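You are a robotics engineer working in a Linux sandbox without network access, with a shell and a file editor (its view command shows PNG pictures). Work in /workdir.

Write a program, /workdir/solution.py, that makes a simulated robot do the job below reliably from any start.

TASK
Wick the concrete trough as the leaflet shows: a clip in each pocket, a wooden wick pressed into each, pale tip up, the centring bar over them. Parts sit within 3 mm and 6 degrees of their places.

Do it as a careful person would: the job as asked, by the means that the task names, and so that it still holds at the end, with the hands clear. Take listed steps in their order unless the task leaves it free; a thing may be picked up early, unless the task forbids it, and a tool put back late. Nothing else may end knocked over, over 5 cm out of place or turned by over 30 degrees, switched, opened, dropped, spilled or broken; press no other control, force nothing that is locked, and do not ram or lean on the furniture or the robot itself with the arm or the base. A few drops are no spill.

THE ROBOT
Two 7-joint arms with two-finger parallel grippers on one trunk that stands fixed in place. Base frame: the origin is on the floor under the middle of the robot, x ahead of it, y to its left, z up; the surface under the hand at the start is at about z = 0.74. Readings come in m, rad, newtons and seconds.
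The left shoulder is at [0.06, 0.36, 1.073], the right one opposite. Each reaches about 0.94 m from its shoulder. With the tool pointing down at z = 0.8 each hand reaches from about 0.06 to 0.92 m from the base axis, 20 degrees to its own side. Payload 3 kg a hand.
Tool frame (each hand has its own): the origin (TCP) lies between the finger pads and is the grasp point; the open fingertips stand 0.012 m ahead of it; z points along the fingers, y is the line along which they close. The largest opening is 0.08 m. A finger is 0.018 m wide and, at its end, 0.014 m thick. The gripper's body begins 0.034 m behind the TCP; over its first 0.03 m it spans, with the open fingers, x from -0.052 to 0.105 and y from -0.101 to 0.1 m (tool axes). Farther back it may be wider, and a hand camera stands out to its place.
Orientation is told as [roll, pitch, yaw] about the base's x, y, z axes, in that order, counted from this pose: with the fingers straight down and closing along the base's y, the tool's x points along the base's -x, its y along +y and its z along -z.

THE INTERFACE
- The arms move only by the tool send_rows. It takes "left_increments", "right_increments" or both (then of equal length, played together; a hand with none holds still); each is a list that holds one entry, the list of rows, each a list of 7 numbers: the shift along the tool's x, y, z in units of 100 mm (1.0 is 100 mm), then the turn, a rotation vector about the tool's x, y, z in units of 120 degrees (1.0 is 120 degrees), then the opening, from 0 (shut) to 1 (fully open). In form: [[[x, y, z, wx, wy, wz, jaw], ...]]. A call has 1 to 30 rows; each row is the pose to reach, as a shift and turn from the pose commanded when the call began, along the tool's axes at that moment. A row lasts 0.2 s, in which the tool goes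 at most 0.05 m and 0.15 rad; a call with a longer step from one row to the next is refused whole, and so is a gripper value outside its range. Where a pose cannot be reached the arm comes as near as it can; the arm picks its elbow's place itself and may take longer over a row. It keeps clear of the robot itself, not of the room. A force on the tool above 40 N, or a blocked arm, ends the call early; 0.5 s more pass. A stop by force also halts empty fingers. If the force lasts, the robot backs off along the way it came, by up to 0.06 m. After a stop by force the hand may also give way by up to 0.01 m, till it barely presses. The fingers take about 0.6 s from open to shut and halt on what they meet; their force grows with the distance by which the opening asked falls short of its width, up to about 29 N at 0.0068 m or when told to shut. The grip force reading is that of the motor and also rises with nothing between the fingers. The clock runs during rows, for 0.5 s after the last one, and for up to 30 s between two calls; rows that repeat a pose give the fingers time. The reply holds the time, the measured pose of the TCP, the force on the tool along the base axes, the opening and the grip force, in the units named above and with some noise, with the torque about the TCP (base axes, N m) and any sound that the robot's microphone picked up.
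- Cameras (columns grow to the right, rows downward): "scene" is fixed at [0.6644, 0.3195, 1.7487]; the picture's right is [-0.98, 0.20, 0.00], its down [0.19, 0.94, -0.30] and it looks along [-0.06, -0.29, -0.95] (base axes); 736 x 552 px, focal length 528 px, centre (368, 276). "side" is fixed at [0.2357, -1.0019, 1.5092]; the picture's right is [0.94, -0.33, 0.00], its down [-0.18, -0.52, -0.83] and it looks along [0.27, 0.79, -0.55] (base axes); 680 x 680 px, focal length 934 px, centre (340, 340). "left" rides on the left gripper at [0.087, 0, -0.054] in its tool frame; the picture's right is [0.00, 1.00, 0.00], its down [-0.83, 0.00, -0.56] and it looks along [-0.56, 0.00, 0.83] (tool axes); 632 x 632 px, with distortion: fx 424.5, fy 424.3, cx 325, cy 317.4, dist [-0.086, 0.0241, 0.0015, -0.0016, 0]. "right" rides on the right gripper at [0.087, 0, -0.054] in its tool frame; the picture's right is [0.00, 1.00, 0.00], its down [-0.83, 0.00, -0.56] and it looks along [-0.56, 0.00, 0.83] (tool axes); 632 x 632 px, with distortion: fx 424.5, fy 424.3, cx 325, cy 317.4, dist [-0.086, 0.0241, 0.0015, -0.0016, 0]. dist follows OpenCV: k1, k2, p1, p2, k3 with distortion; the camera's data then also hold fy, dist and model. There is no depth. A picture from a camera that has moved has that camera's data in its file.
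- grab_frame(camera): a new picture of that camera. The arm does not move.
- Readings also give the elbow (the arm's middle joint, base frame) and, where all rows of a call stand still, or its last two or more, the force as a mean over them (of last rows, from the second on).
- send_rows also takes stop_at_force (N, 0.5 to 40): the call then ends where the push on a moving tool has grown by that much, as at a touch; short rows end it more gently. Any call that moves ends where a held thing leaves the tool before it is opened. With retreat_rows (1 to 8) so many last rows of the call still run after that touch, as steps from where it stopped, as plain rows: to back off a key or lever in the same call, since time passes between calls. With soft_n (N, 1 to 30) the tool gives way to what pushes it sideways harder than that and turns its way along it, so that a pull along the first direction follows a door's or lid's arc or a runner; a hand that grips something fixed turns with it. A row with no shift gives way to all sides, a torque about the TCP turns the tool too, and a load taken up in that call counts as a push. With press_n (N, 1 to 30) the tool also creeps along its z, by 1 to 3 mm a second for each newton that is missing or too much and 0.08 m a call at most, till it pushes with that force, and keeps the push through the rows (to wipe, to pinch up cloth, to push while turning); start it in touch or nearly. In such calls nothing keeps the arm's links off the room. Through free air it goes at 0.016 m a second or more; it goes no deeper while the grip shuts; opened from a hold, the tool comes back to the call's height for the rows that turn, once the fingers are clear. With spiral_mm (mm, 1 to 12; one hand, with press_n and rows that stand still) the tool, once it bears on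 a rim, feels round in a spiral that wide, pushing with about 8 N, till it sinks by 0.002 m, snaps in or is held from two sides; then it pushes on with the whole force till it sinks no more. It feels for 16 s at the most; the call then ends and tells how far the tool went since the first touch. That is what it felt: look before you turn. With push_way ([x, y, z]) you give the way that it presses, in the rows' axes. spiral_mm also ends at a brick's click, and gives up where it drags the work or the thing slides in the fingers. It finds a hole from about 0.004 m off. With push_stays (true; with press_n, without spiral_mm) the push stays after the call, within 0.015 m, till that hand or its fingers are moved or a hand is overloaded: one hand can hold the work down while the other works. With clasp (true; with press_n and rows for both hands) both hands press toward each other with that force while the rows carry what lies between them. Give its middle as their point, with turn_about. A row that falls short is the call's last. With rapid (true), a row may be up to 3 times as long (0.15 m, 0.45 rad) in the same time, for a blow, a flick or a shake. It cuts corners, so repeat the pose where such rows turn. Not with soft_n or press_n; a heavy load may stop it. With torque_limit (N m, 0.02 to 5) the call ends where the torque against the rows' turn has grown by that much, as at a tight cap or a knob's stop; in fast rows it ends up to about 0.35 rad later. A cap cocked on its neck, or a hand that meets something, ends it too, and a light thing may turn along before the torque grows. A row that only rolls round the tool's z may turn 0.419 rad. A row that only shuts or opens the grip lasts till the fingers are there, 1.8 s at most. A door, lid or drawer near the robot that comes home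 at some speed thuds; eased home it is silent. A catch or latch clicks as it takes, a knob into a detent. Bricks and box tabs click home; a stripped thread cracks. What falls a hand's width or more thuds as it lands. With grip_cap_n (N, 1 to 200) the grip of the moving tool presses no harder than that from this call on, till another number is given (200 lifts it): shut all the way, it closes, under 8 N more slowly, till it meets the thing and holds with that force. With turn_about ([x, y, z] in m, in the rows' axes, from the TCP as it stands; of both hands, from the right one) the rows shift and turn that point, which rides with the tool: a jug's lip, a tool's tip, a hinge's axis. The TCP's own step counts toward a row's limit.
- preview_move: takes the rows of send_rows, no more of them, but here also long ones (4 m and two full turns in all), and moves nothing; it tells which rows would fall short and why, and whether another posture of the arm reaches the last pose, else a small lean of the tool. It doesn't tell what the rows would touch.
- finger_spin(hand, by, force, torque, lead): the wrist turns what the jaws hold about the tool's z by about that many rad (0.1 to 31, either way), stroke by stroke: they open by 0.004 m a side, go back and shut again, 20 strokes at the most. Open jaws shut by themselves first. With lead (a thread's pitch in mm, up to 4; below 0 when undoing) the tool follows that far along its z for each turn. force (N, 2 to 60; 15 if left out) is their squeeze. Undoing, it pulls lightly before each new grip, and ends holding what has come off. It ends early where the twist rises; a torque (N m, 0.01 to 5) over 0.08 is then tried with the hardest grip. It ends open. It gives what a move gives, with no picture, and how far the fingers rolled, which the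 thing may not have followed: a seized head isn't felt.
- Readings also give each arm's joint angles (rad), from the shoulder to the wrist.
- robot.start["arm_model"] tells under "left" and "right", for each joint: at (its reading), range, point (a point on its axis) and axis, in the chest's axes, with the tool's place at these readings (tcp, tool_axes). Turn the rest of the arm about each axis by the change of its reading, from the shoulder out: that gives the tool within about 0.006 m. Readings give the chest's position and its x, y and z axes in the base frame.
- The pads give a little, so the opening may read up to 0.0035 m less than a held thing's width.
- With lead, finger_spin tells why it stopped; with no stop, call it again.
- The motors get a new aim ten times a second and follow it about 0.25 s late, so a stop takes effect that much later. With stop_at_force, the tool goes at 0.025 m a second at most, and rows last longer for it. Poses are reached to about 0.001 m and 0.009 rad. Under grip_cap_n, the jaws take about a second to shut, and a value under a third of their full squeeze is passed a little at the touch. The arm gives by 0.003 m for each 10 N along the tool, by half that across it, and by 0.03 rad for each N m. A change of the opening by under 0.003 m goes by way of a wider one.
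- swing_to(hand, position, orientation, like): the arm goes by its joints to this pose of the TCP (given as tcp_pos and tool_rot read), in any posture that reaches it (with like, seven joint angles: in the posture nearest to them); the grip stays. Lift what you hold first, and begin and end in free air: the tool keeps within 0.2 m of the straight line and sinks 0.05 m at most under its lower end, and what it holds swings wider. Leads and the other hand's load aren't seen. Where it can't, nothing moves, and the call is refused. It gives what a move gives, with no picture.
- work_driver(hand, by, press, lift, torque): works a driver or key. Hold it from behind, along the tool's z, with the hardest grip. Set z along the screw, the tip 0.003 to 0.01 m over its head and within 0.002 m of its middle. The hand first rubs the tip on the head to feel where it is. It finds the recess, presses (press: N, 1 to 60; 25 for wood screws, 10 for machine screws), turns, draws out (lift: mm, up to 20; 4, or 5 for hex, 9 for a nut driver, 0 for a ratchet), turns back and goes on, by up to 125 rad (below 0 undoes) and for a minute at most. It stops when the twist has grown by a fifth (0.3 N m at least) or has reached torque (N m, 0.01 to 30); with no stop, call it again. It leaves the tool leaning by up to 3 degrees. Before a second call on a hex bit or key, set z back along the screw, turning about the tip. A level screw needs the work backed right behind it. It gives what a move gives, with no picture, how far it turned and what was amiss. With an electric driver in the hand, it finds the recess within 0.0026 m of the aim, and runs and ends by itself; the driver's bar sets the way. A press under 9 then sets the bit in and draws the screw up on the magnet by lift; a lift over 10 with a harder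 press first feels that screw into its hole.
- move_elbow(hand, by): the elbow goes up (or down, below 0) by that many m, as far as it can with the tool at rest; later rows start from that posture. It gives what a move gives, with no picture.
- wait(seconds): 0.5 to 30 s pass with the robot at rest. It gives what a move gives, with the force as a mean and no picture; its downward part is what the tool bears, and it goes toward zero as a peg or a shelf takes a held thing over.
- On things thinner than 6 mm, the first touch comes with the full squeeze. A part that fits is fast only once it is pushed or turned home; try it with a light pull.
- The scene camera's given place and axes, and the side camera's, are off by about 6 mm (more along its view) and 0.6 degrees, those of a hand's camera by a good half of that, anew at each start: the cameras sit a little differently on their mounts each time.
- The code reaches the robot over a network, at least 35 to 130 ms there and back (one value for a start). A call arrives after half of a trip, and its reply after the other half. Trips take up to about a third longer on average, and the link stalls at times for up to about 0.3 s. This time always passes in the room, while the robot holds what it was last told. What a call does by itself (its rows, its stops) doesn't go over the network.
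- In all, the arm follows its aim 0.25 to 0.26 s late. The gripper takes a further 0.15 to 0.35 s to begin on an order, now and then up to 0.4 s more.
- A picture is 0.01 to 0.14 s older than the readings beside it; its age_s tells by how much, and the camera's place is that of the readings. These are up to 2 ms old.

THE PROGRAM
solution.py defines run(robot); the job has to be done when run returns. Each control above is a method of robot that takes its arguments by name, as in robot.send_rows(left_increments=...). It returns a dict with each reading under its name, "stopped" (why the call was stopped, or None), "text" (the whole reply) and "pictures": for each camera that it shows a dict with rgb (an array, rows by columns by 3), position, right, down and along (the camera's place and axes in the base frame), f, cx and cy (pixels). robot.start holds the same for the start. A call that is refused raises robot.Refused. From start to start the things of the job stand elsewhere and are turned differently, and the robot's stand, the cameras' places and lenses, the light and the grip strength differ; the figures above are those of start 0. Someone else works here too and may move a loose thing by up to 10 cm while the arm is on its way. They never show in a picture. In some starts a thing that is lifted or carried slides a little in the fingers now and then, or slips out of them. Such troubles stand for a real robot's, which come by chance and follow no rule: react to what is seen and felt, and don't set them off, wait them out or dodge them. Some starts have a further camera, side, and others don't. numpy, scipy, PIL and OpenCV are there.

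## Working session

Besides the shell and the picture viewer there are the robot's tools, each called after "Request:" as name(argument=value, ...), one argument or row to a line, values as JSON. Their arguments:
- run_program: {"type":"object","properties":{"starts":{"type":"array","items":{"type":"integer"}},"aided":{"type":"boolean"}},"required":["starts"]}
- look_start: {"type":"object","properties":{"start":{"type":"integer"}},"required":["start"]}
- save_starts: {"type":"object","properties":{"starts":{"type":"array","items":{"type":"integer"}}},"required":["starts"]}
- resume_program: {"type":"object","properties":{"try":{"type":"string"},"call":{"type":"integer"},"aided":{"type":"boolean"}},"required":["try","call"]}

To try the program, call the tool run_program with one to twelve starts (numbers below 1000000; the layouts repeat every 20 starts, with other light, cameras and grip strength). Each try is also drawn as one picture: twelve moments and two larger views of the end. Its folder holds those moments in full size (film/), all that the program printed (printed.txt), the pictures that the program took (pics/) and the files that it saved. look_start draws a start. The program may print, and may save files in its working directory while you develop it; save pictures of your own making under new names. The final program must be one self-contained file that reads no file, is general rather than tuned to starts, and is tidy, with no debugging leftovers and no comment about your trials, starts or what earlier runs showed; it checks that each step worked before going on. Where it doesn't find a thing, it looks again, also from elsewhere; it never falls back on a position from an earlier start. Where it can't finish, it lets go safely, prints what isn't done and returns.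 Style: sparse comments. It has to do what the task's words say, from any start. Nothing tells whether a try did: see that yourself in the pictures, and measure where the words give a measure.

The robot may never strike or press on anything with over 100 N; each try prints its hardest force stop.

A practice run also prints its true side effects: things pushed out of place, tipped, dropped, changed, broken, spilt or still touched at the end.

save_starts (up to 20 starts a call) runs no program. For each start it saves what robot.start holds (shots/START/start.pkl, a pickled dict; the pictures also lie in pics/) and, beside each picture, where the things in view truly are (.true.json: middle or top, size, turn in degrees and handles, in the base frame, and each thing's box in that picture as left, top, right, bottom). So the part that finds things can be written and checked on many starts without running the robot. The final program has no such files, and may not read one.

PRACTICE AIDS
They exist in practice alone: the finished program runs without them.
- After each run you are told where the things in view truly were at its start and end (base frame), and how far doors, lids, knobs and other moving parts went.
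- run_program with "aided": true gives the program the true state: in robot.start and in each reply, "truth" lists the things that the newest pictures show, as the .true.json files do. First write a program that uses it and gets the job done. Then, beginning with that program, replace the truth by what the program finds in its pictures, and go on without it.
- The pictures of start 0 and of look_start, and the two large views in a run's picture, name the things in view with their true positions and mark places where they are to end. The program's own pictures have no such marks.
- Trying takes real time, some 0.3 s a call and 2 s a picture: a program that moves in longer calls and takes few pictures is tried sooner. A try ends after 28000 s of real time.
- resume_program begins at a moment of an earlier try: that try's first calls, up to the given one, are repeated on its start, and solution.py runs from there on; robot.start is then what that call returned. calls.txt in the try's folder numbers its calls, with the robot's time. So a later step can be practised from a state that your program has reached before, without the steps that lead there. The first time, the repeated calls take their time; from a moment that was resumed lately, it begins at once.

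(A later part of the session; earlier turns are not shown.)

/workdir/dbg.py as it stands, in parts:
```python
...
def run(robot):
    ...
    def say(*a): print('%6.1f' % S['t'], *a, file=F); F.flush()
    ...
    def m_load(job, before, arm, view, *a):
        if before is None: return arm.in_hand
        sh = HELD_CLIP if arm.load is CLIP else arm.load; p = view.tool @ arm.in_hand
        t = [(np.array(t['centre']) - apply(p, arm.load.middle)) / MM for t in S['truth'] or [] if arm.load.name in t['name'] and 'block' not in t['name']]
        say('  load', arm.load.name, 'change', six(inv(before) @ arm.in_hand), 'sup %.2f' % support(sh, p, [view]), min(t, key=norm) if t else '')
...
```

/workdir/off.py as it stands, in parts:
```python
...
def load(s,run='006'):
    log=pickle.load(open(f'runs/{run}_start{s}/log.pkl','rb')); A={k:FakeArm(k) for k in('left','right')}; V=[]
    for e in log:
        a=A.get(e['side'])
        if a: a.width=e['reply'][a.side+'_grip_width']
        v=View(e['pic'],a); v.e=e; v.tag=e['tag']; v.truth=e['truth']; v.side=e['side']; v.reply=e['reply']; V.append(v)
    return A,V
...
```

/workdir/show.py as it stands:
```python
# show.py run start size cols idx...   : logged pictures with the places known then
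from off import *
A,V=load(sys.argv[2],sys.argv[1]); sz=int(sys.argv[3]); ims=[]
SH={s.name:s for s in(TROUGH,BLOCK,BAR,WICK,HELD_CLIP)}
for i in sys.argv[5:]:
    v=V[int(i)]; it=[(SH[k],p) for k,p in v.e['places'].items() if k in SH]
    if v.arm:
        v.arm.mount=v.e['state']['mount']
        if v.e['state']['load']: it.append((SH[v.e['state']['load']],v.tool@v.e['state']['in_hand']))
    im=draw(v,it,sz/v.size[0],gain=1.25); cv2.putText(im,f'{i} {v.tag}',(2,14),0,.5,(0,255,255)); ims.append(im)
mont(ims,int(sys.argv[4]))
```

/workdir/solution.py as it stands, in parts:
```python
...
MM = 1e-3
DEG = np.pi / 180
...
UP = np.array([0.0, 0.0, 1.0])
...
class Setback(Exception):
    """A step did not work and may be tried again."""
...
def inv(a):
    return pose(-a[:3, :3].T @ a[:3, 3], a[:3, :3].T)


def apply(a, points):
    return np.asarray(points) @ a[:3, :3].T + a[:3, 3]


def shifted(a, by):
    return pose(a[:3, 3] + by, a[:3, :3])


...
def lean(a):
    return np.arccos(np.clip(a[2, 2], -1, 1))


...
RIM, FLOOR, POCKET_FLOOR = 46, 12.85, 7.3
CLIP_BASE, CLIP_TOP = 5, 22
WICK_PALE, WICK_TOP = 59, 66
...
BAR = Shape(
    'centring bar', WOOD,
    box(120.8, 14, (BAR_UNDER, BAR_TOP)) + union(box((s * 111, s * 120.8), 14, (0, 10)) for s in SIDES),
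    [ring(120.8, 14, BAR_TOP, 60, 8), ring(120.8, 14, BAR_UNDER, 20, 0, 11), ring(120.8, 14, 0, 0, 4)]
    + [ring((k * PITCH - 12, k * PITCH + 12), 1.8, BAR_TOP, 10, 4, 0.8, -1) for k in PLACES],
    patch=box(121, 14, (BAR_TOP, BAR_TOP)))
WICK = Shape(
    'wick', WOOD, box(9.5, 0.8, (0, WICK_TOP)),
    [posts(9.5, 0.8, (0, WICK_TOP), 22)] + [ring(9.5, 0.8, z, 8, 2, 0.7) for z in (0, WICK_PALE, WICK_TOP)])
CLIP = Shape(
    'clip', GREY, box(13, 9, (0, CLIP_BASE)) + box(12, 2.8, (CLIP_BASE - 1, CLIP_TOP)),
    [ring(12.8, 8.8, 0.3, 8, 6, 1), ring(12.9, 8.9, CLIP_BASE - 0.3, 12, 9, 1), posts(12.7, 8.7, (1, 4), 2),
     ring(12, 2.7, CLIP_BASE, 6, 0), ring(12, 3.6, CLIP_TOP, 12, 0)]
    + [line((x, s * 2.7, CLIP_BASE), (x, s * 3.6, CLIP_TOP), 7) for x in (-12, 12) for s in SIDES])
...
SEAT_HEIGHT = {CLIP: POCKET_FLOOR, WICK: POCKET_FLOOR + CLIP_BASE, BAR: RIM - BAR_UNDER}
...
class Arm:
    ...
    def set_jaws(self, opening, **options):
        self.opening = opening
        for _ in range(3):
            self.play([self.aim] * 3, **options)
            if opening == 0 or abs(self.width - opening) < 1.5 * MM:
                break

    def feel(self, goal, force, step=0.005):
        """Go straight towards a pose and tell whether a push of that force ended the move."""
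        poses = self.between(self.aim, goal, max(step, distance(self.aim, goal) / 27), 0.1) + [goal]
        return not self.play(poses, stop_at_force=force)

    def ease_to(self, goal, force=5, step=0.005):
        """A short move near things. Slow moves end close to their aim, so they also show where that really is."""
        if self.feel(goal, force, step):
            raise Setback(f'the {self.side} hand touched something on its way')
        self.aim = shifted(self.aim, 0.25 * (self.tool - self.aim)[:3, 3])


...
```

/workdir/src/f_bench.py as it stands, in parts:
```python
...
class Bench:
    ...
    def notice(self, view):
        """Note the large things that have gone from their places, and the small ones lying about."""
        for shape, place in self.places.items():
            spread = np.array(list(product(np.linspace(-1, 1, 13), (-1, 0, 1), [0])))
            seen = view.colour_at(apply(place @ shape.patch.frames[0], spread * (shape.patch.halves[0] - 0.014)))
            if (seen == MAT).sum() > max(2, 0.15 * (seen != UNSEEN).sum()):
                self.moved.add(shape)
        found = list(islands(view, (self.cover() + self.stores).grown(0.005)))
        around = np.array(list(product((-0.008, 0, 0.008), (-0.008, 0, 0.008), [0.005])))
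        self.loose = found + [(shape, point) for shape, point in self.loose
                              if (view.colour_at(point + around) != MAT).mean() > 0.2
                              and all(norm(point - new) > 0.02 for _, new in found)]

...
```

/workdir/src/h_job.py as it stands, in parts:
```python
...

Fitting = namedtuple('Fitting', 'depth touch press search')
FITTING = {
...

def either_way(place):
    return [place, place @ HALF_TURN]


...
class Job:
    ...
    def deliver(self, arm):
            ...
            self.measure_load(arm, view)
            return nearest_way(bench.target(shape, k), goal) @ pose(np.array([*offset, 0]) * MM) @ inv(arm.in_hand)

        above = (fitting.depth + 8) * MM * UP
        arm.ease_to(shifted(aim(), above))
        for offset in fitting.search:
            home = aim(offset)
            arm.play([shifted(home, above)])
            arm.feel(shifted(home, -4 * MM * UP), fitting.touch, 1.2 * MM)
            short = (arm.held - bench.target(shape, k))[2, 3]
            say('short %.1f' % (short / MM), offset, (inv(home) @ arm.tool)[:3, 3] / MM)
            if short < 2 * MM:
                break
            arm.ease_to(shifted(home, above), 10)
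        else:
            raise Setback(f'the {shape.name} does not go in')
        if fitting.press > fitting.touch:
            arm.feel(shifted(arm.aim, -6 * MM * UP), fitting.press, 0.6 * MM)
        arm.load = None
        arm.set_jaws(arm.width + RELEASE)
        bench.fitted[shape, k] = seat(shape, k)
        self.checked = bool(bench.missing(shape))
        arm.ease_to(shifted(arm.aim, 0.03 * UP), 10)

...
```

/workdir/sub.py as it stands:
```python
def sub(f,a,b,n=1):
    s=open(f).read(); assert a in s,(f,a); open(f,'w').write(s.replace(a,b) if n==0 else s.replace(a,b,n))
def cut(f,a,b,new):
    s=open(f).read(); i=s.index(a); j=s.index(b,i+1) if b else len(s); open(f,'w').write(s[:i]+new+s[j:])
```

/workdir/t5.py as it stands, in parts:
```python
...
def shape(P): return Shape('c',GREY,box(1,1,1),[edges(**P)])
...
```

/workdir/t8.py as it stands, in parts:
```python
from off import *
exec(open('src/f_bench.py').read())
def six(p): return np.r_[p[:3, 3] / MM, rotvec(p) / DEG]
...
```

View /workdir/runs/010_start4/film.png

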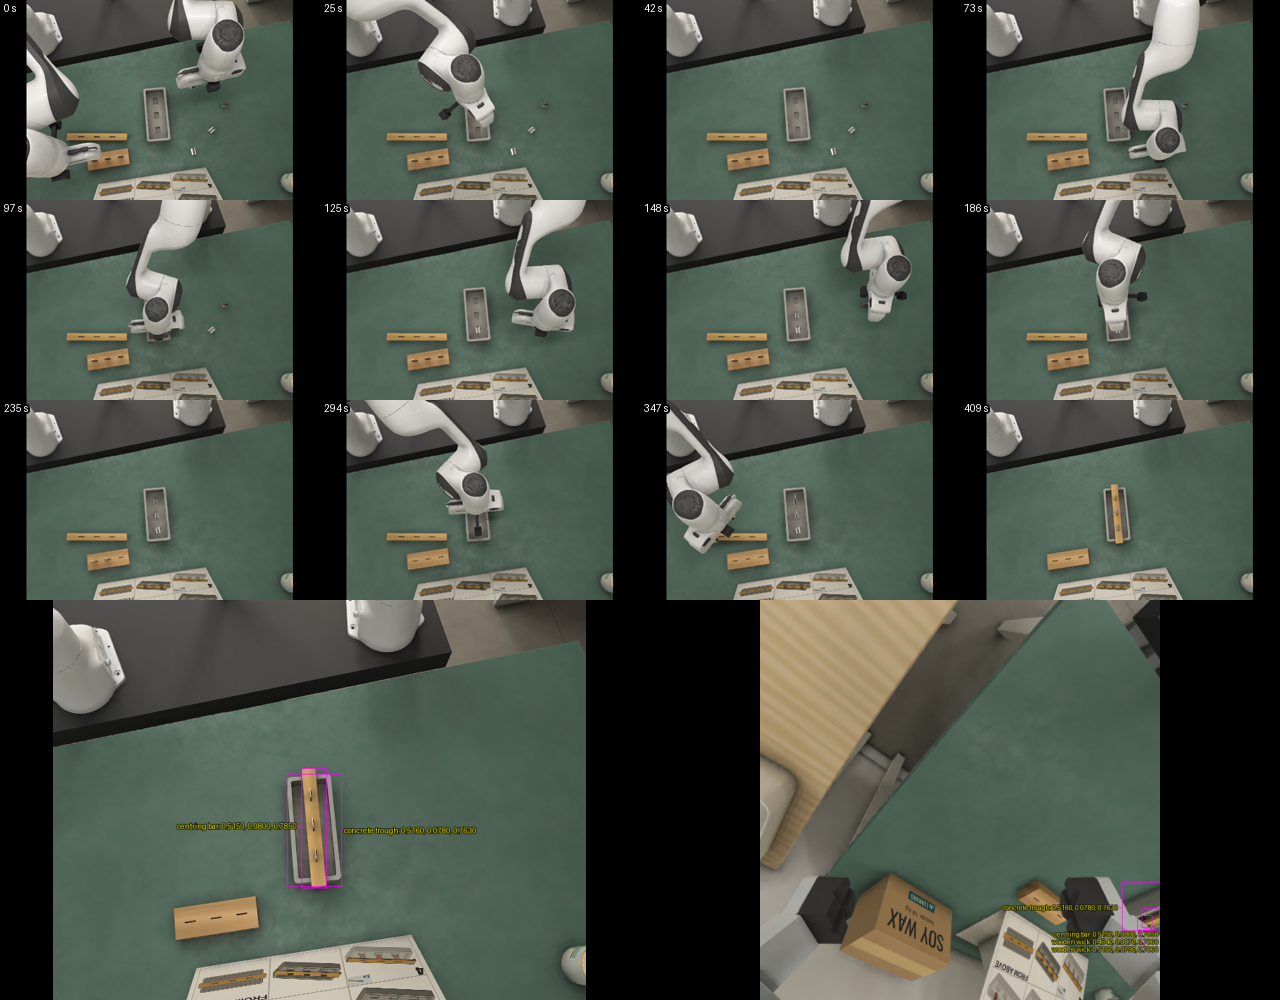

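```bash
cd /workdir && grep -B3 -A3 "been moved" runs/010_start4/log.txt | cut -c1-120; grep -h "seen wick" runs/010_start{16,4}/log.txt; python show.py 010 4 500 3 54 55 56 60 63 64
```

```text
 331.3 #169   . l 12 [486.3 164.4 953.4] w41.5 e0.6,-0.4,0.0   
 334.1 #170   . l 11 [ 549.9 -173.1  841. ] w41.5 e0.2,2.8,-2.4   
 334.1 #171 pic 55 left
 334.1 !  Setback('something has been moved')
 334.1 > seek centring bar
 337.8 #172   . l 12 [462.9 280.3 991.5] w41.5 e-1.4,1.8,1.5   
 340.6 #173   . l 11 [ 400.5  618.2 1101.8] w41.5 e0.3,-1.0,1.9   
 292.3   seen wick -1 [-0.16  0.02  0.26] [ 0.08  0.14 -0.08] 0.68
 292.3   seen wick 0 [ 0.38 -0.08  0.88] [ 0.06  0.13 -0.39] 0.89
 292.3   seen wick 1 [ 0.47 -0.37  0.82] [-0.22  0.12  0.54] 0.84
 349.3   seen wick -1 [0.01 0.09 0.87] [0.41 0.02 0.01] 0.92
 349.3   seen wick 0 [0.36 0.05 0.68] [ 0.32 -0.19  0.48] 0.89
 349.3   seen wick 1 [0.42 0.04 0.67] [ 0.28  0.31 -0.08] 0.82
 318.4   seen wick 1 [-0.33  0.13  0.42] [-0.05  0.15  0.79] 0.91
 318.4   seen wick -1 [-0.39 -0.27  0.47] [-0.1  -0.11 -0.2 ] 0.86
 318.4   seen wick 0 [-0.27  0.11  0.5 ] [-0.03 -0.11  0.  ] 0.91
 400.2   seen wick 1 [0.02 0.25 1.06] [ 0.03 -0.52  0.06] 0.87
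 400.2   seen wick -1 [0.19 0.21 1.19] [-0.12 -0.44  0.78] 0.65
 400.2   seen wick 0 [-0.22  0.64  0.96] [ 0.43 -0.22 -0.04] 0.84
```

View /workdir/pics/m.png

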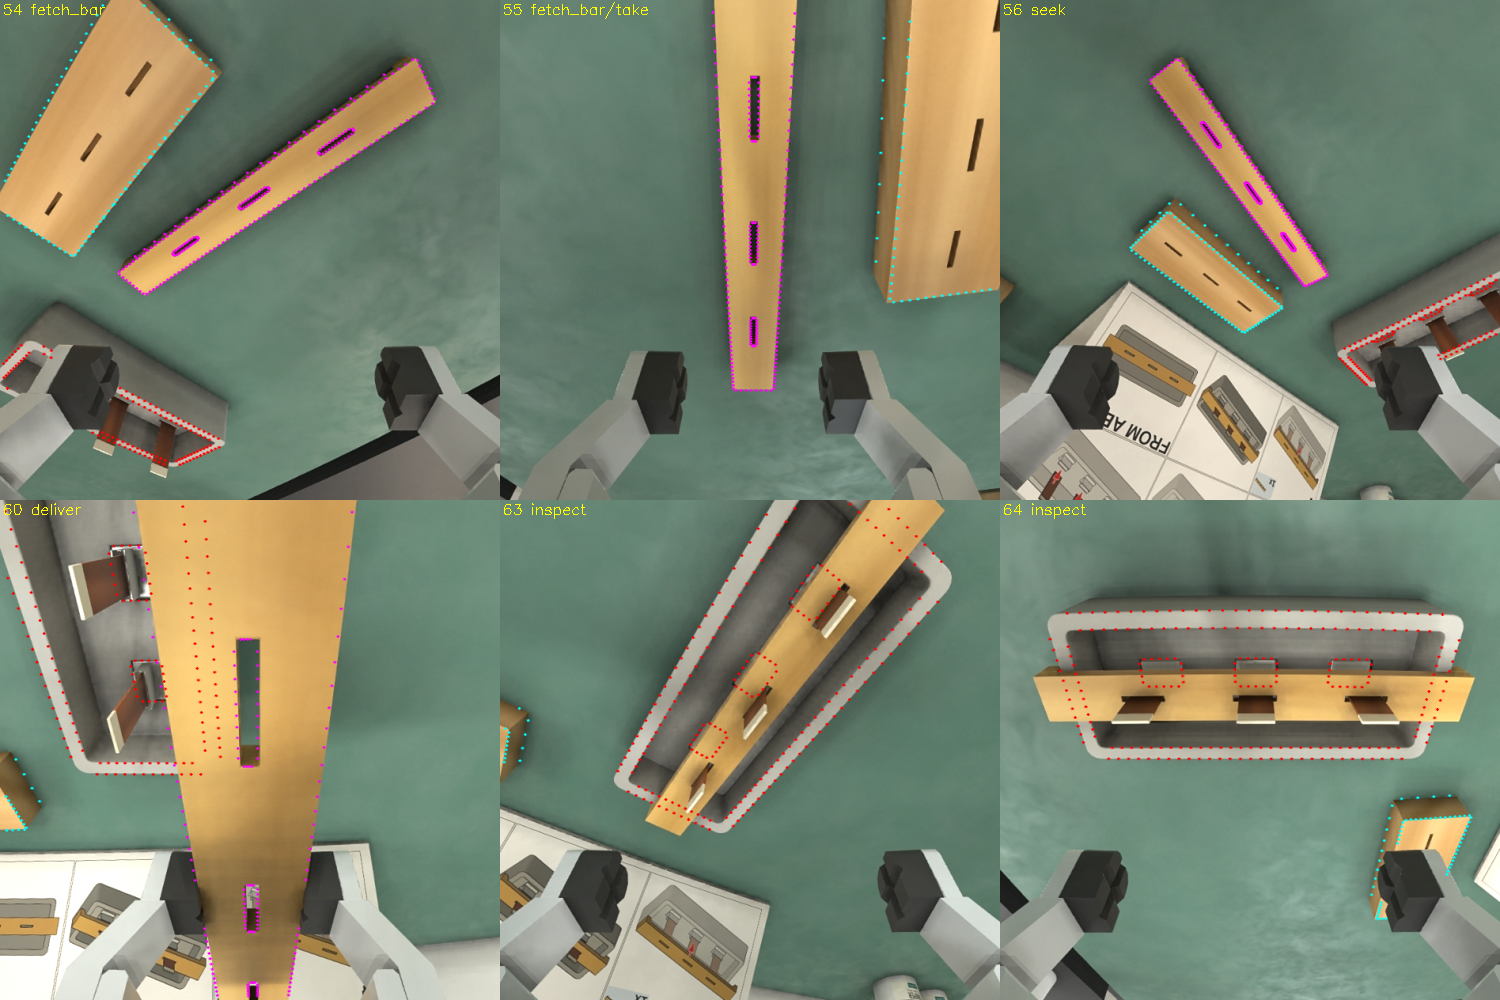

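```bash
cd /workdir && python - <<'E'
from sub import *
sub('src/f_bench.py',"(-1, 0, 1), [0])))\n","SIDES, [0])))\n")
sub('src/f_bench.py',"spread * (shape.patch.halves[0] - 0.014)","spread * np.maximum(shape.patch.halves[0] - 0.014, 0.006)")
f='src/h_job.py'
cut(f,"Fitting = ","def either_way",'''Fitting = namedtuple('Fitting', 'depth entered press search')
FITTING = {
    CLIP: Fitting(FLOOR - POCKET_FLOOR, 3.5, 0, [(0, 0), (0.7, 0), (-0.7, 0), (0, 0.7), (0, -0.7), (1.4, 0), (-1.4, 0)]
                  + list(product((0.9, -0.9), repeat=2))),
    WICK: Fitting(CLIP_TOP - CLIP_BASE, 14, 9, [(0, 0), (0, 1), (0, -1), (2, 0), (-2, 0)]),
    BAR: Fitting(SEAT_HEIGHT[WICK] + WICK_TOP - RIM, 8, 0, [(0, 0), (0, 0.7), (0, -0.7), (1.2, 0), (-1.2, 0), (0, 1.4), (0, -1.4)]),
}


''')
cut(f,"            arm.feel(shifted(home, -4","        arm.load = None\n        arm.set_jaws(arm.width",'''            arm.feel(shifted(home, -4 * MM * UP), 3, 1.2 * MM)
            short = (arm.tool - home)[2, 3]
            if fitting.press and short < fitting.entered * MM:
                arm.feel(shifted(home, -6 * MM * UP), fitting.press, 0.8 * MM)
            say('short', shape.name, '%.1f' % (short / MM), offset, (inv(home @ arm.in_hand) @ arm.held)[:3, 3] / MM + (*offset, 0))
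            if (arm.tool - home)[2, 3] < 2 * MM:
                break
            arm.ease_to(shifted(home, above), 10)
        else:
            raise Setback(f'the {shape.name} does not go in')
''')
sub('dbg.py',"t = [(np.array(t['centre']) - apply(p, arm.load.middle)) / MM for","t = [np.r_[(np.array(t['centre']) - apply(p, arm.load.middle)) / MM, t['tilt'] - lean(p) / DEG] for")
E
cat src/*.py dbg.py > solution.py && python -c "import solution"
```

```text
(no output)
```

Request:
run_program(
  starts=[8,9,12,14,15,17],
  aided=true,
)

```text
start 8: the program ran to its end; ended at 218 s after 136 calls; force stops 0; side effects: none; picture: runs/011_start8/film.png
truly, at the start (base frame, m): concrete trough middle [0.644, 0.091, 0.763], turned 83.0 degrees; wick clip middle [0.66, 0.32, 0.751], turned -153.0 degrees; wick clip middle [0.578, 0.375, 0.751], turned -133.0 degrees; wick clip middle [0.53, -0.042, 0.751], turned -47.0 degrees; centring bar middle [0.509, -0.217, 0.748], turned 60.0 degrees; wooden wick middle [0.709, -0.223, 0.781], turned -97.0 degrees; wooden wick middle [0.703, -0.273, 0.781], turned -97.0 degrees; wooden wick middle [0.698, -0.322, 0.781], turned -97.0 degrees; wick block middle [0.704, -0.273, 0.753], turned -97.0 degrees
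truly, at the end (base frame, m): concrete trough middle [0.644, 0.091, 0.763], turned 83.0 degrees; wick clip middle [0.644, 0.091, 0.758], turned 83.0 degrees; wick clip middle [0.575, 0.372, 0.751], turned -135.0 degrees; wick clip middle [0.637, 0.029, 0.758], turned -97.0 degrees; centring bar middle [0.509, -0.217, 0.748], turned 60.0 degrees; wooden wick middle [0.709, -0.223, 0.781], turned -97.0 degrees; wooden wick middle [0.703, -0.273, 0.781], turned -97.0 degrees; wooden wick middle [0.698, -0.322, 0.781], turned -97.0 degrees
Setback: the clip is not where it was
Setback: the clip is not where it was
Setback: the clip slipped out of the fingers
cpu 26 s, robot 218 s, 46 pictures

start 9: the program ran to its end; ended at 201 s after 111 calls; force stops 0; side effects: none; picture: runs/011_start9/film.png
truly, at the start (base frame, m): concrete trough middle [0.576, 0.112, 0.763], turned -141.0 degrees; wick clip middle [0.608, 0.328, 0.751], turned 35.0 degrees; wick clip middle [0.52, 0.316, 0.751], turned 176.0 degrees; wick clip middle [0.665, 0.26, 0.751], turned 70.0 degrees; centring bar middle [0.392, -0.133, 0.748], turned -103.0 degrees; wooden wick middle [0.578, -0.047, 0.781], turned -82.0 degrees; wooden wick middle [0.585, -0.096, 0.781], turned -82.0 degrees; wooden wick middle [0.592, -0.146, 0.781], turned -82.0 degrees; wick block middle [0.586, -0.096, 0.753], turned -82.0 degrees; sealed wax carton middle [0.888, -0.35, 0.81], turned -96.0 degrees; leaflet middle [0.861, 0.08, 0.873], turned -96.0 degrees
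truly, at the end (base frame, m): concrete trough middle [0.576, 0.112, 0.763], turned -141.0 degrees; wick clip middle [0.619, 0.136, 0.764], turned 79.0 degrees; wick clip middle [0.576, 0.112, 0.758], turned 39.0 degrees; wick clip middle [0.527, 0.073, 0.758], turned 39.0 degrees; centring bar middle [0.392, -0.133, 0.748], turned -103.0 degrees; wooden wick middle [0.578, -0.047, 0.781], turned -82.0 degrees; wooden wick middle [0.585, -0.096, 0.781], turned -82.0 degrees; wooden wick middle [0.592, -0.146, 0.781], turned -82.0 degrees
Setback: the trough is not where it was
Setback: the clip slipped out of the fingers
cpu 28 s, robot 201 s, 44 pictures

start 12: the program ran to its end; ended at 200 s after 110 calls; force stops 0; side effects: none; picture: runs/011_start12/film.png
truly, at the start (base frame, m): concrete trough middle [0.45, 0.04, 0.763], turned -104.0 degrees; wick clip middle [0.423, 0.243, 0.751], turned -60.0 degrees; wick clip middle [0.665, 0.2, 0.751], turned 34.0 degrees; wick clip middle [0.577, 0.102, 0.751], turned -17.0 degrees; centring bar middle [0.467, -0.236, 0.748], turned 82.0 degrees; wooden wick middle [0.606, -0.175, 0.781], turned -93.0 degrees; wooden wick middle [0.603, -0.225, 0.781], turned -93.0 degrees; wooden wick middle [0.601, -0.275, 0.781], turned -93.0 degrees; wick block middle [0.604, -0.225, 0.753], turned -93.0 degrees; leaflet middle [0.843, 0.08, 0.873], turned -100.0 degrees
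truly, at the end (base frame, m): concrete trough middle [0.45, 0.04, 0.763], turned -104.0 degrees; wick clip middle [0.423, 0.243, 0.751], turned -60.0 degrees; wick clip middle [0.665, 0.2, 0.751], turned 34.0 degrees; wick clip middle [0.577, 0.102, 0.751], turned -17.0 degrees; centring bar middle [0.467, -0.236, 0.748], turned 82.0 degrees; wooden wick middle [0.606, -0.175, 0.781], turned -93.0 degrees; wooden wick middle [0.603, -0.225, 0.781], turned -93.0 degrees; wooden wick middle [0.601, -0.275, 0.781], turned -93.0 degrees
Setback: the trough is not where it was
Setback: the trough is not where it was
Setback: the trough is not where it was
Setback: the trough is not where it was
Setback: the trough is not where it was
cpu 25 s, robot 200 s, 51 pictures

start 14: the program ran to its end; ended at 152 s after 78 calls; force stops 0; side effects: none; picture: runs/011_start14/film.png
truly, at the start (base frame, m): concrete trough middle [0.527, 0.124, 0.763], turned 8.0 degrees; wick clip middle [0.616, -0.009, 0.751], turned 17.0 degrees; wick clip middle [0.576, 0.31, 0.751], turned -53.0 degrees; wick clip middle [0.431, 0.408, 0.751], turned -94.0 degrees; centring bar middle [0.394, -0.163, 0.748], turned 95.0 degrees; wooden wick middle [0.57, -0.225, 0.781], turned -57.0 degrees; wooden wick middle [0.597, -0.267, 0.781], turned -57.0 degrees; wooden wick middle [0.624, -0.309, 0.781], turned -57.0 degrees; wick block middle [0.598, -0.267, 0.753], turned -57.0 degrees; leaflet middle [0.845, 0.03, 0.873], turned -86.0 degrees; sealed wax carton middle [0.888, -0.5, 0.81], turned -96.0 degrees
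truly, at the end (base frame, m): concrete trough middle [0.527, 0.124, 0.763], turned 8.0 degrees; wick clip middle [0.589, 0.132, 0.758], turned 7.0 degrees; wick clip middle [0.551, 0.215, 0.751], turned 4.0 degrees; wick clip middle [0.431, 0.408, 0.751], turned -94.0 degrees; centring bar middle [0.394, -0.163, 0.748], turned 95.0 degrees; wooden wick middle [0.57, -0.225, 0.781], turned -57.0 degrees; wooden wick middle [0.597, -0.267, 0.781], turned -57.0 degrees; wooden wick middle [0.624, -0.309, 0.781], turned -57.0 degrees
Setback: the right arm did not get there
Setback: the clip slipped out of the fingers
Traceback (most recent call last):
  File "solution.py", line 1250, in run
    try: _run(Proxy())
         ~~~~^^^^^^^^^
  File "solution.py", line 1188, in run
    job.go(arm, arm.rest)
    ~~~~~~^^^^^^^^^^^^^^^
  File "solution.py", line 918, in go
    arm.follow(self.bench.route(arm, goal))
    ~~~~~~~~~~^^^^^^^^^^^^^^^^^^^^^^^^^^^^^
  File "solution.py", line 706, in follow
    raise Setback(f'the {self.side} arm did not get there')
<run_path>.Setback: the right arm did not get there

cpu 22 s, robot 152 s, 29 pictures

start 15: the program ran to its end; ended at 206 s after 124 calls; force stops 0; side effects: none; picture: runs/011_start15/film.png
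truly, at the start (base frame, m): concrete trough middle [0.544, 0.079, 0.763], turned -151.0 degrees; wick clip middle [0.561, -0.111, 0.751], turned 79.0 degrees; wick clip middle [0.667, 0.221, 0.751], turned -122.0 degrees; wick clip middle [0.699, 0.159, 0.751], turned -11.0 degrees; centring bar middle [0.419, -0.187, 0.748], turned -172.0 degrees; wooden wick middle [0.683, -0.176, 0.781], turned -70.0 degrees; wooden wick middle [0.7, -0.223, 0.781], turned -70.0 degrees; wooden wick middle [0.717, -0.27, 0.781], turned -70.0 degrees; wick block middle [0.701, -0.222, 0.753], turned -70.0 degrees; leaflet middle [0.871, 0.042, 0.873], turned -90.0 degrees
truly, at the end (base frame, m): concrete trough middle [0.544, 0.079, 0.763], turned -151.0 degrees; wick clip middle [0.544, 0.079, 0.758], turned 29.0 degrees; wick clip middle [0.667, 0.221, 0.751], turned -122.0 degrees; wick clip middle [0.599, 0.109, 0.758], turned 29.0 degrees; centring bar middle [0.419, -0.187, 0.748], turned -172.0 degrees; wooden wick middle [0.683, -0.176, 0.781], turned -70.0 degrees; wooden wick middle [0.7, -0.223, 0.781], turned -70.0 degrees; wooden wick middle [0.717, -0.27, 0.781], turned -70.0 degrees
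Setback: the clip does not go in
Setback: the left arm did not get there
Setback: the left arm did not get there
Setback: the left arm did not get there
Setback: the left arm did not get there
cpu 24 s, robot 206 s, 38 pictures

start 17: the program ran to its end; ended at 507 s after 299 calls; force stops 0; side effects: none; picture: runs/011_start17/film.png
truly, at the start (base frame, m): concrete trough middle [0.567, 0.185, 0.763], turned 69.0 degrees; wick clip middle [0.558, 0.034, 0.751], turned 128.0 degrees; wick clip middle [0.751, 0.294, 0.751], turned 164.0 degrees; wick clip middle [0.434, 0.395, 0.751], turned -79.0 degrees; centring bar middle [0.619, -0.315, 0.748], turned -178.0 degrees; wooden wick middle [0.667, 0.016, 0.781], turned -98.0 degrees; wooden wick middle [0.66, -0.034, 0.781], turned -98.0 degrees; wooden wick middle [0.653, -0.083, 0.781], turned -98.0 degrees; wick block middle [0.661, -0.034, 0.753], turned -98.0 degrees; leaflet middle [0.859, 0.035, 0.873], turned -87.0 degrees; sealed wax carton middle [0.888, -0.4, 0.81], turned -96.0 degrees; wooden lid middle [0.888, 0.52, 0.819], turned -96.0 degrees
truly, at the end (base frame, m): concrete trough middle [0.567, 0.185, 0.763], turned 69.0 degrees; wick clip middle [0.545, 0.127, 0.758], turned 69.0 degrees; wick clip middle [0.567, 0.185, 0.758], turned 69.0 degrees; wick clip middle [0.59, 0.243, 0.758], turned -111.0 degrees; centring bar middle [0.566, 0.185, 0.785], turned -111.0 degrees; wooden wick middle [0.545, 0.127, 0.786], turned -111.0 degrees; wooden wick middle [0.567, 0.185, 0.786], turned -111.0 degrees; wooden wick middle [0.59, 0.243, 0.786], turned -111.0 degrees
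Setback: the trough is not where it was
Setback: the trough is not where it was
Setback: the clip does not go in
Setback: the right arm did not get there
cpu 50 s, robot 507 s, 99 pictures
```

```bash
cd /workdir && for s in 14 15 17; do echo == $s; grep -B4 "did not get" runs/011_start$s/log.txt | cut -c1-140 | head -12; done; echo; grep -E "short|load|not go" runs/011_start15/log.txt | cut -c1-120| tail -22;  echo; grep -B19 "not go in" <(grep -E "short|load|not go" runs/011_start17/log.txt) | cut -c1-120 | head -9
```

```text
== 14
 106.1 #55   . r 8 [588.6 134.1 799.7] w14.0 e0.1,2.1,-0.5  stop=10  
 106.1 > fetch_clip
 110.2 #56   . r 13 [ 492.8 -243.9  975.3] w14.0 e-1.4,0.1,3.4   
 113.2 #57   . r 12 [ 394.2 -615.6 1102.7] w14.0 e-5.7,5.0,2.7   
 113.2 !  Setback('the right arm did not get there')
--
  File "solution.py", line 918, in go
    arm.follow(self.bench.route(arm, goal))
    ~~~~~~~~~~^^^^^^^^^^^^^^^^^^^^^^^^^^^^^
  File "solution.py", line 706, in follow
    raise Setback(f'the {self.side} arm did not get there')
<run_path>.Setback: the right arm did not get there
== 15
 186.5 > fetch_clip
 190.4 #116   . r 12 [ 475.4 -251.5  966.7] w14.5 e-1.2,0.2,1.5   
 194.2 #117   . r 12 [ 401.7 -616.2 1100.7] w14.5 e2.3,3.8,0.7   
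 198.1 #118   . l 16 [676.  217.  857.2] w14.1 e-1.2,-1.1,6.5   
 198.1 !  Setback('the left arm did not get there')
 198.1 > fetch_clip
 199.0 #119   . l 1 [676.1 217.2 857.4] w14.1 e-1.1,-0.9,6.7   
 199.0 !  Setback('the left arm did not get there')
 199.0 > fetch_clip
 200.0 #120   . l 1 [676.1 217.2 857.3] w14.1 e-1.1,-0.9,6.6   
 200.0 !  Setback('the left arm did not get there')
 200.0 > fetch_clip
== 17
 457.0 #272   . r 6 [ 615.8 -314.9  776.7] w27.6 e-1.5,-0.4,-1.1  stop=10  
 457.0 > deliver right
 461.3 #273   . r 18 [ 611.8 -281.9  895.9] w27.6 e-0.1,-1.8,-0.6   
 465.4 #274   . r 18 [537.5 271.7 896.9] w27.6 e6.4,-0.1,0.4   
 465.4 !  Setback('the right arm did not get there')

 100.2 short clip 5.9 (0, 0.7) [0.33 2.74 5.87]
 101.4   load clip change [ 0.03  0.01 -0.02  0.04 -0.02  0.02] sup 0.69 [-1.69  0.43 -0.1  -0.12]
 104.8 short clip 5.5 (0, -0.7) [-0.46 -1.16  5.51]
 106.0   load clip change [ 0.01 -0.01 -0.02 -0.01  0.01 -0.04] sup 0.69 [-1.15  0.58  0.4   0.56]
 109.4 short clip 5.0 (1.4, 0) [ 1.4  -0.48  5.03]
 110.5   load clip change [ 0.06 -0.01 -0.05 -0.05  0.    0.01] sup 0.69 [-1.33  0.61  0.24  0.71]
 113.8 short clip 6.0 (-1.4, 0) [-2.05  0.95  5.96]
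 114.9   load clip change [-0.2  -0.    0.16  0.02  0.03 -0.01] sup 0.69 [-2.04  0.31  0.13  0.8 ]
 118.2 short clip 5.5 (0.9, 0.9) [2.31 0.53 5.51]
 119.4   load clip change [ 0.04  0.01 -0.02  0.   -0.03  0.02] sup 0.69 [-1.02  0.14 -0.03  0.72]
 122.8 short clip 6.0 (0.9, -0.9) [-0.14 -1.89  6.04]
 123.9   load clip change [-0.04 -0.01  0.02 -0.01  0.03 -0.03] sup 0.69 [-1.   -0.    0.26  0.48]
 127.2 short clip 5.8 (-0.9, 0.9) [-1.07  1.24  5.84]
 128.4   load clip change [-0.08  0.01  0.07  0.03  0.02  0.03] sup 0.69 [-2.03  0.86 -0.27 -0.21]
 131.6 short clip 5.1 (-0.9, -0.9) [-0.5  -0.8   5.05]
 132.8 !  Setback('the clip does not go in')
 134.7   load clip change [ 0.33  0.03 -0.37  0.05  0.2  -0.04] sup 0.75 [-2.11  0.33  0.01  0.6 ]
 138.7   load clip change [-0.23 -0.02  0.27 -0.02 -0.12  0.02] sup 0.69 [-1.6  -0.14  0.23  0.66]
 142.8 short clip 0.0 (0, 0) [0.21 0.21 0.02]
 174.2   load clip change [-0.32 -0.28 -0.09  0.77  0.63 -0.26] sup 0.81 [-2.22  0.28 -0.14  0.13]
 178.3   load clip change [-0.49 -0.02  0.4   0.08  0.07 -0.06] sup 0.81 [-0.87 -0.2  -0.61  0.76]
 182.6 short clip 0.2 (0, 0) [-0.29  0.2   0.23]

 167.3 short clip 6.1 (0.7, 0) [ 1.47 -0.45  6.1 ]
 168.5   load clip change [ 0.02 -0.03 -0.01 -0.06 -0.02 -0.04] sup 0.90 [-1.11 -0.49 -0.86  0.94]
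 171.8 short clip 5.4 (-0.7, 0) [-0.23  0.33  5.4 ]
 172.9   load clip change [ 0.02 -0.   -0.02 -0.    0.02 -0.01] sup 0.90 [-0.49 -0.21 -0.34  0.53]
 176.3 short clip 6.4 (0, 0.7) [-0.34  1.59  6.4 ]
 177.5   load clip change [ 0.05  0.01 -0.06  0.04  0.04  0.  ] sup 0.90 [-0.56 -0.43 -0.99  0.9 ]
 181.1 short clip 5.5 (0, -0.7) [-0.17 -0.55  5.52]
 182.3   load clip change [-0.11  0.01  0.09  0.03  0.03  0.  ] sup 0.90 [-1.21 -0.13 -1.27  0.86]
 185.6 short clip 6.2 (1.4, 0) [ 1.64 -1.12  6.24]
```

```bash
cd /workdir && for s in 8 9 12 17; do echo == $s; grep -B1 "is not where" runs/011_start$s/log.txt | grep -v '^--' | cut -c1-70 | paste - -; done; for s in 8 9 14; do echo == $s; grep -B4 "Slip(" runs/011_start$s/log.txt | cut -c1-130; done
```

```text
== 8
 181.3 #114 pic 37 left	 181.3 !  Setback('the clip is not where it was')
 183.2 #116 pic 38 left	 183.2 !  Setback('the clip is not where it was')
== 9
  31.3 #20 pic 9 right	  31.3 !  Setback('the trough is not where it was')
== 12
  55.3 #33 pic 15 left	  55.3 !  Setback('the trough is not where it was')
  88.7 #50 pic 23 left	  88.7 !  Setback('the trough is not where it was')
 121.8 #67 pic 31 left	 121.8 !  Setback('the trough is not where it was')
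 162.5 #90 pic 42 left	 162.5 !  Setback('the trough is not where it was')
 193.4 #107 pic 50 left	 193.4 !  Setback('the trough is not where it was')
== 17
  55.3 #34 pic 15 left	  55.3 !  Setback('the trough is not where it was')
  91.3 #55 pic 25 left	  91.3 !  Setback('the trough is not where it was')
== 8
 192.5 #122 pic 41 left
 194.9 #123   . l 7 [579.8 375.  760.8] w16.8 e2.1,0.2,-1.0  stop=5  
 196.5 #124   . l 3 [579.8 374.9 760.8] w6.4 e1.6,0.0,-0.7   
 198.2 #125   . l 6 [577.9 375.6 783.5] w0.0 e-0.3,0.7,-0.0  stop=10  
 198.2 !  Slip('the clip slipped out of the fingers')
== 9
 181.8 #99 pic 39 left
 181.8   meas trough [ 0.09  0.22 -0.24  0.01  0.02  0.02] sup 0.96
 181.8   load clip change [-1.14 -0.31  0.76 -1.1   0.62 -0.23] sup 0.88 [-0.1   0.6   0.9   0.03]
 185.7 #100   . l 16 [625.1 151.8 787.3] w0.0 e0.4,0.8,7.0  stop=5 STOP the held thing left the  
 185.7 !  Slip('the clip slipped out of the fingers')
== 14
 128.0 #66   . l 6 [576.7 312.  784.5] w6.3 e0.5,1.8,0.6  stop=10  
 128.0 > deliver left
 131.0 #67   . l 12 [577.  311.5 854.4] w6.3 e0.7,0.9,0.3   
 134.1 #68   . l 12 [526.5 127.6 855.7] w0.1 e1.9,3.2,1.6  STOP the held thing left the  
 134.1 !  Slip('the clip slipped out of the fingers')
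```

```bash
cd /workdir && awk '$1>72 && $1<114' runs/011_start15/log.txt | grep -v pic | cut -c1-130; python show.py 011 12 400 4 12 13 14 15 && cp pics/m.png pics/m1.png && python show.py 011 8 400 4 36 37 38 41 && python -c "
import cv2,numpy as np
cv2.imwrite('pics/m.png',np.vstack([cv2.imread('pics/m1.png'),cv2.imread('pics/m.png')]))"
```

```text
  72.1 #40   . l 7 [696.8 159.2 762.3] w16.5 e-0.7,0.0,-1.0  stop=5  
  73.7 #41   . l 3 [696.7 159.2 762.3] w6.2 e-0.6,0.0,-0.7   
  75.4 #42   . l 6 [695.9 159.4 784.7] w6.2 e-1.4,0.2,-0.3  stop=10  
  75.4 > deliver left
  79.2 #43   . l 16 [596.1 107.5 851.9] w6.2 e-1.9,-0.9,-0.8   
  79.2   meas trough [ 0.08  0.42 -0.22  0.01 -0.02  0.04] sup 1.00
  79.2   load clip change [ 0.85 -0.35 -1.29  0.4  -0.15 -0.4 ] sup 0.75 [-0.53  0.36 -0.25 -0.37]
  83.3 #45   . l 16 [596.9 108.  782.6] w6.2 e-0.4,-0.1,0.3  stop=5  
  83.3   meas trough [-0.32 -0.09 -0.11 -0.    0.09 -0.06] sup 0.89
  83.3   load clip change [ 0.34 -0.03 -0.55 -0.35  0.52  0.24] sup 0.75 [-1.84  0.56 -0.37  0.26]
  84.4 #47   . l 1 [597.1 108.3 782.9] w6.2 e0.2,0.6,0.1   
  86.6 #48   . l 16 [597.  107.4 774.3] w6.2 e0.1,-0.3,9.0  stop=3 STOP the force on the tool ch 
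  86.6 short clip 5.0 (0, 0) [-0.07 -0.38  5.05]
  87.8 #49   . l 3 [597.2 108.3 783.6] w6.2 e0.3,0.6,0.8  stop=10  
  87.8   meas trough [-0.    0.01  0.14  0.01  0.03  0.05] sup 0.96
  87.8   load clip change [-0.08 -0.02  0.01 -0.08  0.2   0.05] sup 0.69 [-1.11  0.17 -0.38 -0.25]
  88.8 #51   . l 1 [598.  108.4 783.3] w6.2 e0.4,0.3,0.3   
  91.3 #52   . l 16 [598.3 108.6 775.3] w6.2 e0.7,0.5,9.9  stop=3 STOP the force on the tool ch 
  91.3 short clip 5.9 (0.7, 0) [1.52 0.22 5.86]
  92.4 #53   . l 3 [597.4 107.7 782.2] w6.2 e-0.2,-0.4,-0.8  stop=10  
  92.4   meas trough [ 0.09  0.02  0.09  0.   -0.03 -0.06] sup 0.80
  92.4   load clip change [-0.08 -0.    0.07 -0.    0.02  0.01] sup 0.69 [-1.39  0.08 -0.3   0.49]
  93.5 #55   . l 1 [596.5 106.3 782.3] w6.2 e0.2,-1.4,-0.4   
  95.8 #56   . l 16 [596.8 106.6 774.6] w6.2 e0.5,-1.1,9.4 [0.3, -1.9, 1.1] stop=3 STOP the force on the tool ch 
  95.8 short clip 5.4 (-0.7, 0) [-0.7  -1.31  5.42]
  97.0 #57   . l 3 [594.8 108.  781.8] w6.2 e-1.5,0.3,-0.9  stop=10  
  97.0   meas trough [-0.06 -0.01 -0.13 -0.01  0.04  0.01] sup 0.77
  97.0   load clip change [ 0.13  0.07 -0.11  0.18  0.04  0.  ] sup 0.69 [-1.72  0.3   0.34  0.64]
  98.0 #59   . l 1 [594.7 109.3 781.9] w6.2 e-1.9,1.0,-1.0   
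 100.2 #60   . l 16 [596.  110.1 775.2] w6.2 e-0.6,1.8,9.9  stop=3 STOP the force on the tool ch 
 100.2 short clip 5.9 (0, 0.7) [0.33 2.74 5.87]
 101.4 #61   . l 3 [596.3 107.9 783.4] w6.2 e-0.3,-0.4,0.5  stop=10  
 101.4   meas trough [-0.19  0.01  0.03 -0.   -0.03 -0.01] sup 0.89
 101.4   load clip change [ 0.03  0.01 -0.02  0.04 -0.02  0.02] sup 0.69 [-1.69  0.43 -0.1  -0.12]
 102.4 #63   . l 1 [597.1 106.6 782.4] w6.2 e0.1,-0.5,-0.6   
 104.8 #64   . l 16 [596.9 106.5 775. ] w6.2 e-0.1,-0.6,9.5  stop=3 STOP the force on the tool ch 
 104.8 short clip 5.5 (0, -0.7) [-0.46 -1.16  5.51]
 106.0 #65   . l 3 [597.9 106.6 782. ] w6.2 e0.9,-0.5,-1.0  stop=10  
 106.0   meas trough [ 0.1  -0.02  0.08  0.01 -0.01  0.02] sup 0.84
 106.0   load clip change [ 0.01 -0.01 -0.02 -0.01  0.01 -0.04] sup 0.69 [-1.15  0.58  0.4   0.56]
 107.0 #67   . l 1 [597.8 107.9 781.9] w6.2 e-0.2,-0.3,-1.3   
 109.4 #68   . l 16 [598.1 107.8 774.7] w6.2 e0.1,-0.4,9.0  stop=3 STOP the force on the tool ch 
 109.4 short clip 5.0 (1.4, 0) [ 1.4  -0.48  5.03]
 110.5 #69   . l 3 [598.2 108.8 783. ] w6.2 e0.2,0.6,-0.2  stop=10  
 110.5   meas trough [-0.02  0.21  0.03  0.    0.01  0.  ] sup 0.84
 110.5   load clip change [ 0.06 -0.01 -0.05 -0.05  0.    0.01] sup 0.69 [-1.33  0.61  0.24  0.71]
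 111.5 #71   . l 1 [596.  107.3 782.9] w6.2 e0.3,0.3,-0.2   
 113.8 #72   . l 16 [594.7 107.4 775.5] w6.2 e-1.0,0.4,10.0  stop=3 STOP the force on the tool ch 
 113.8 short clip 6.0 (-1.4, 0) [-2.05  0.95  5.96]
```

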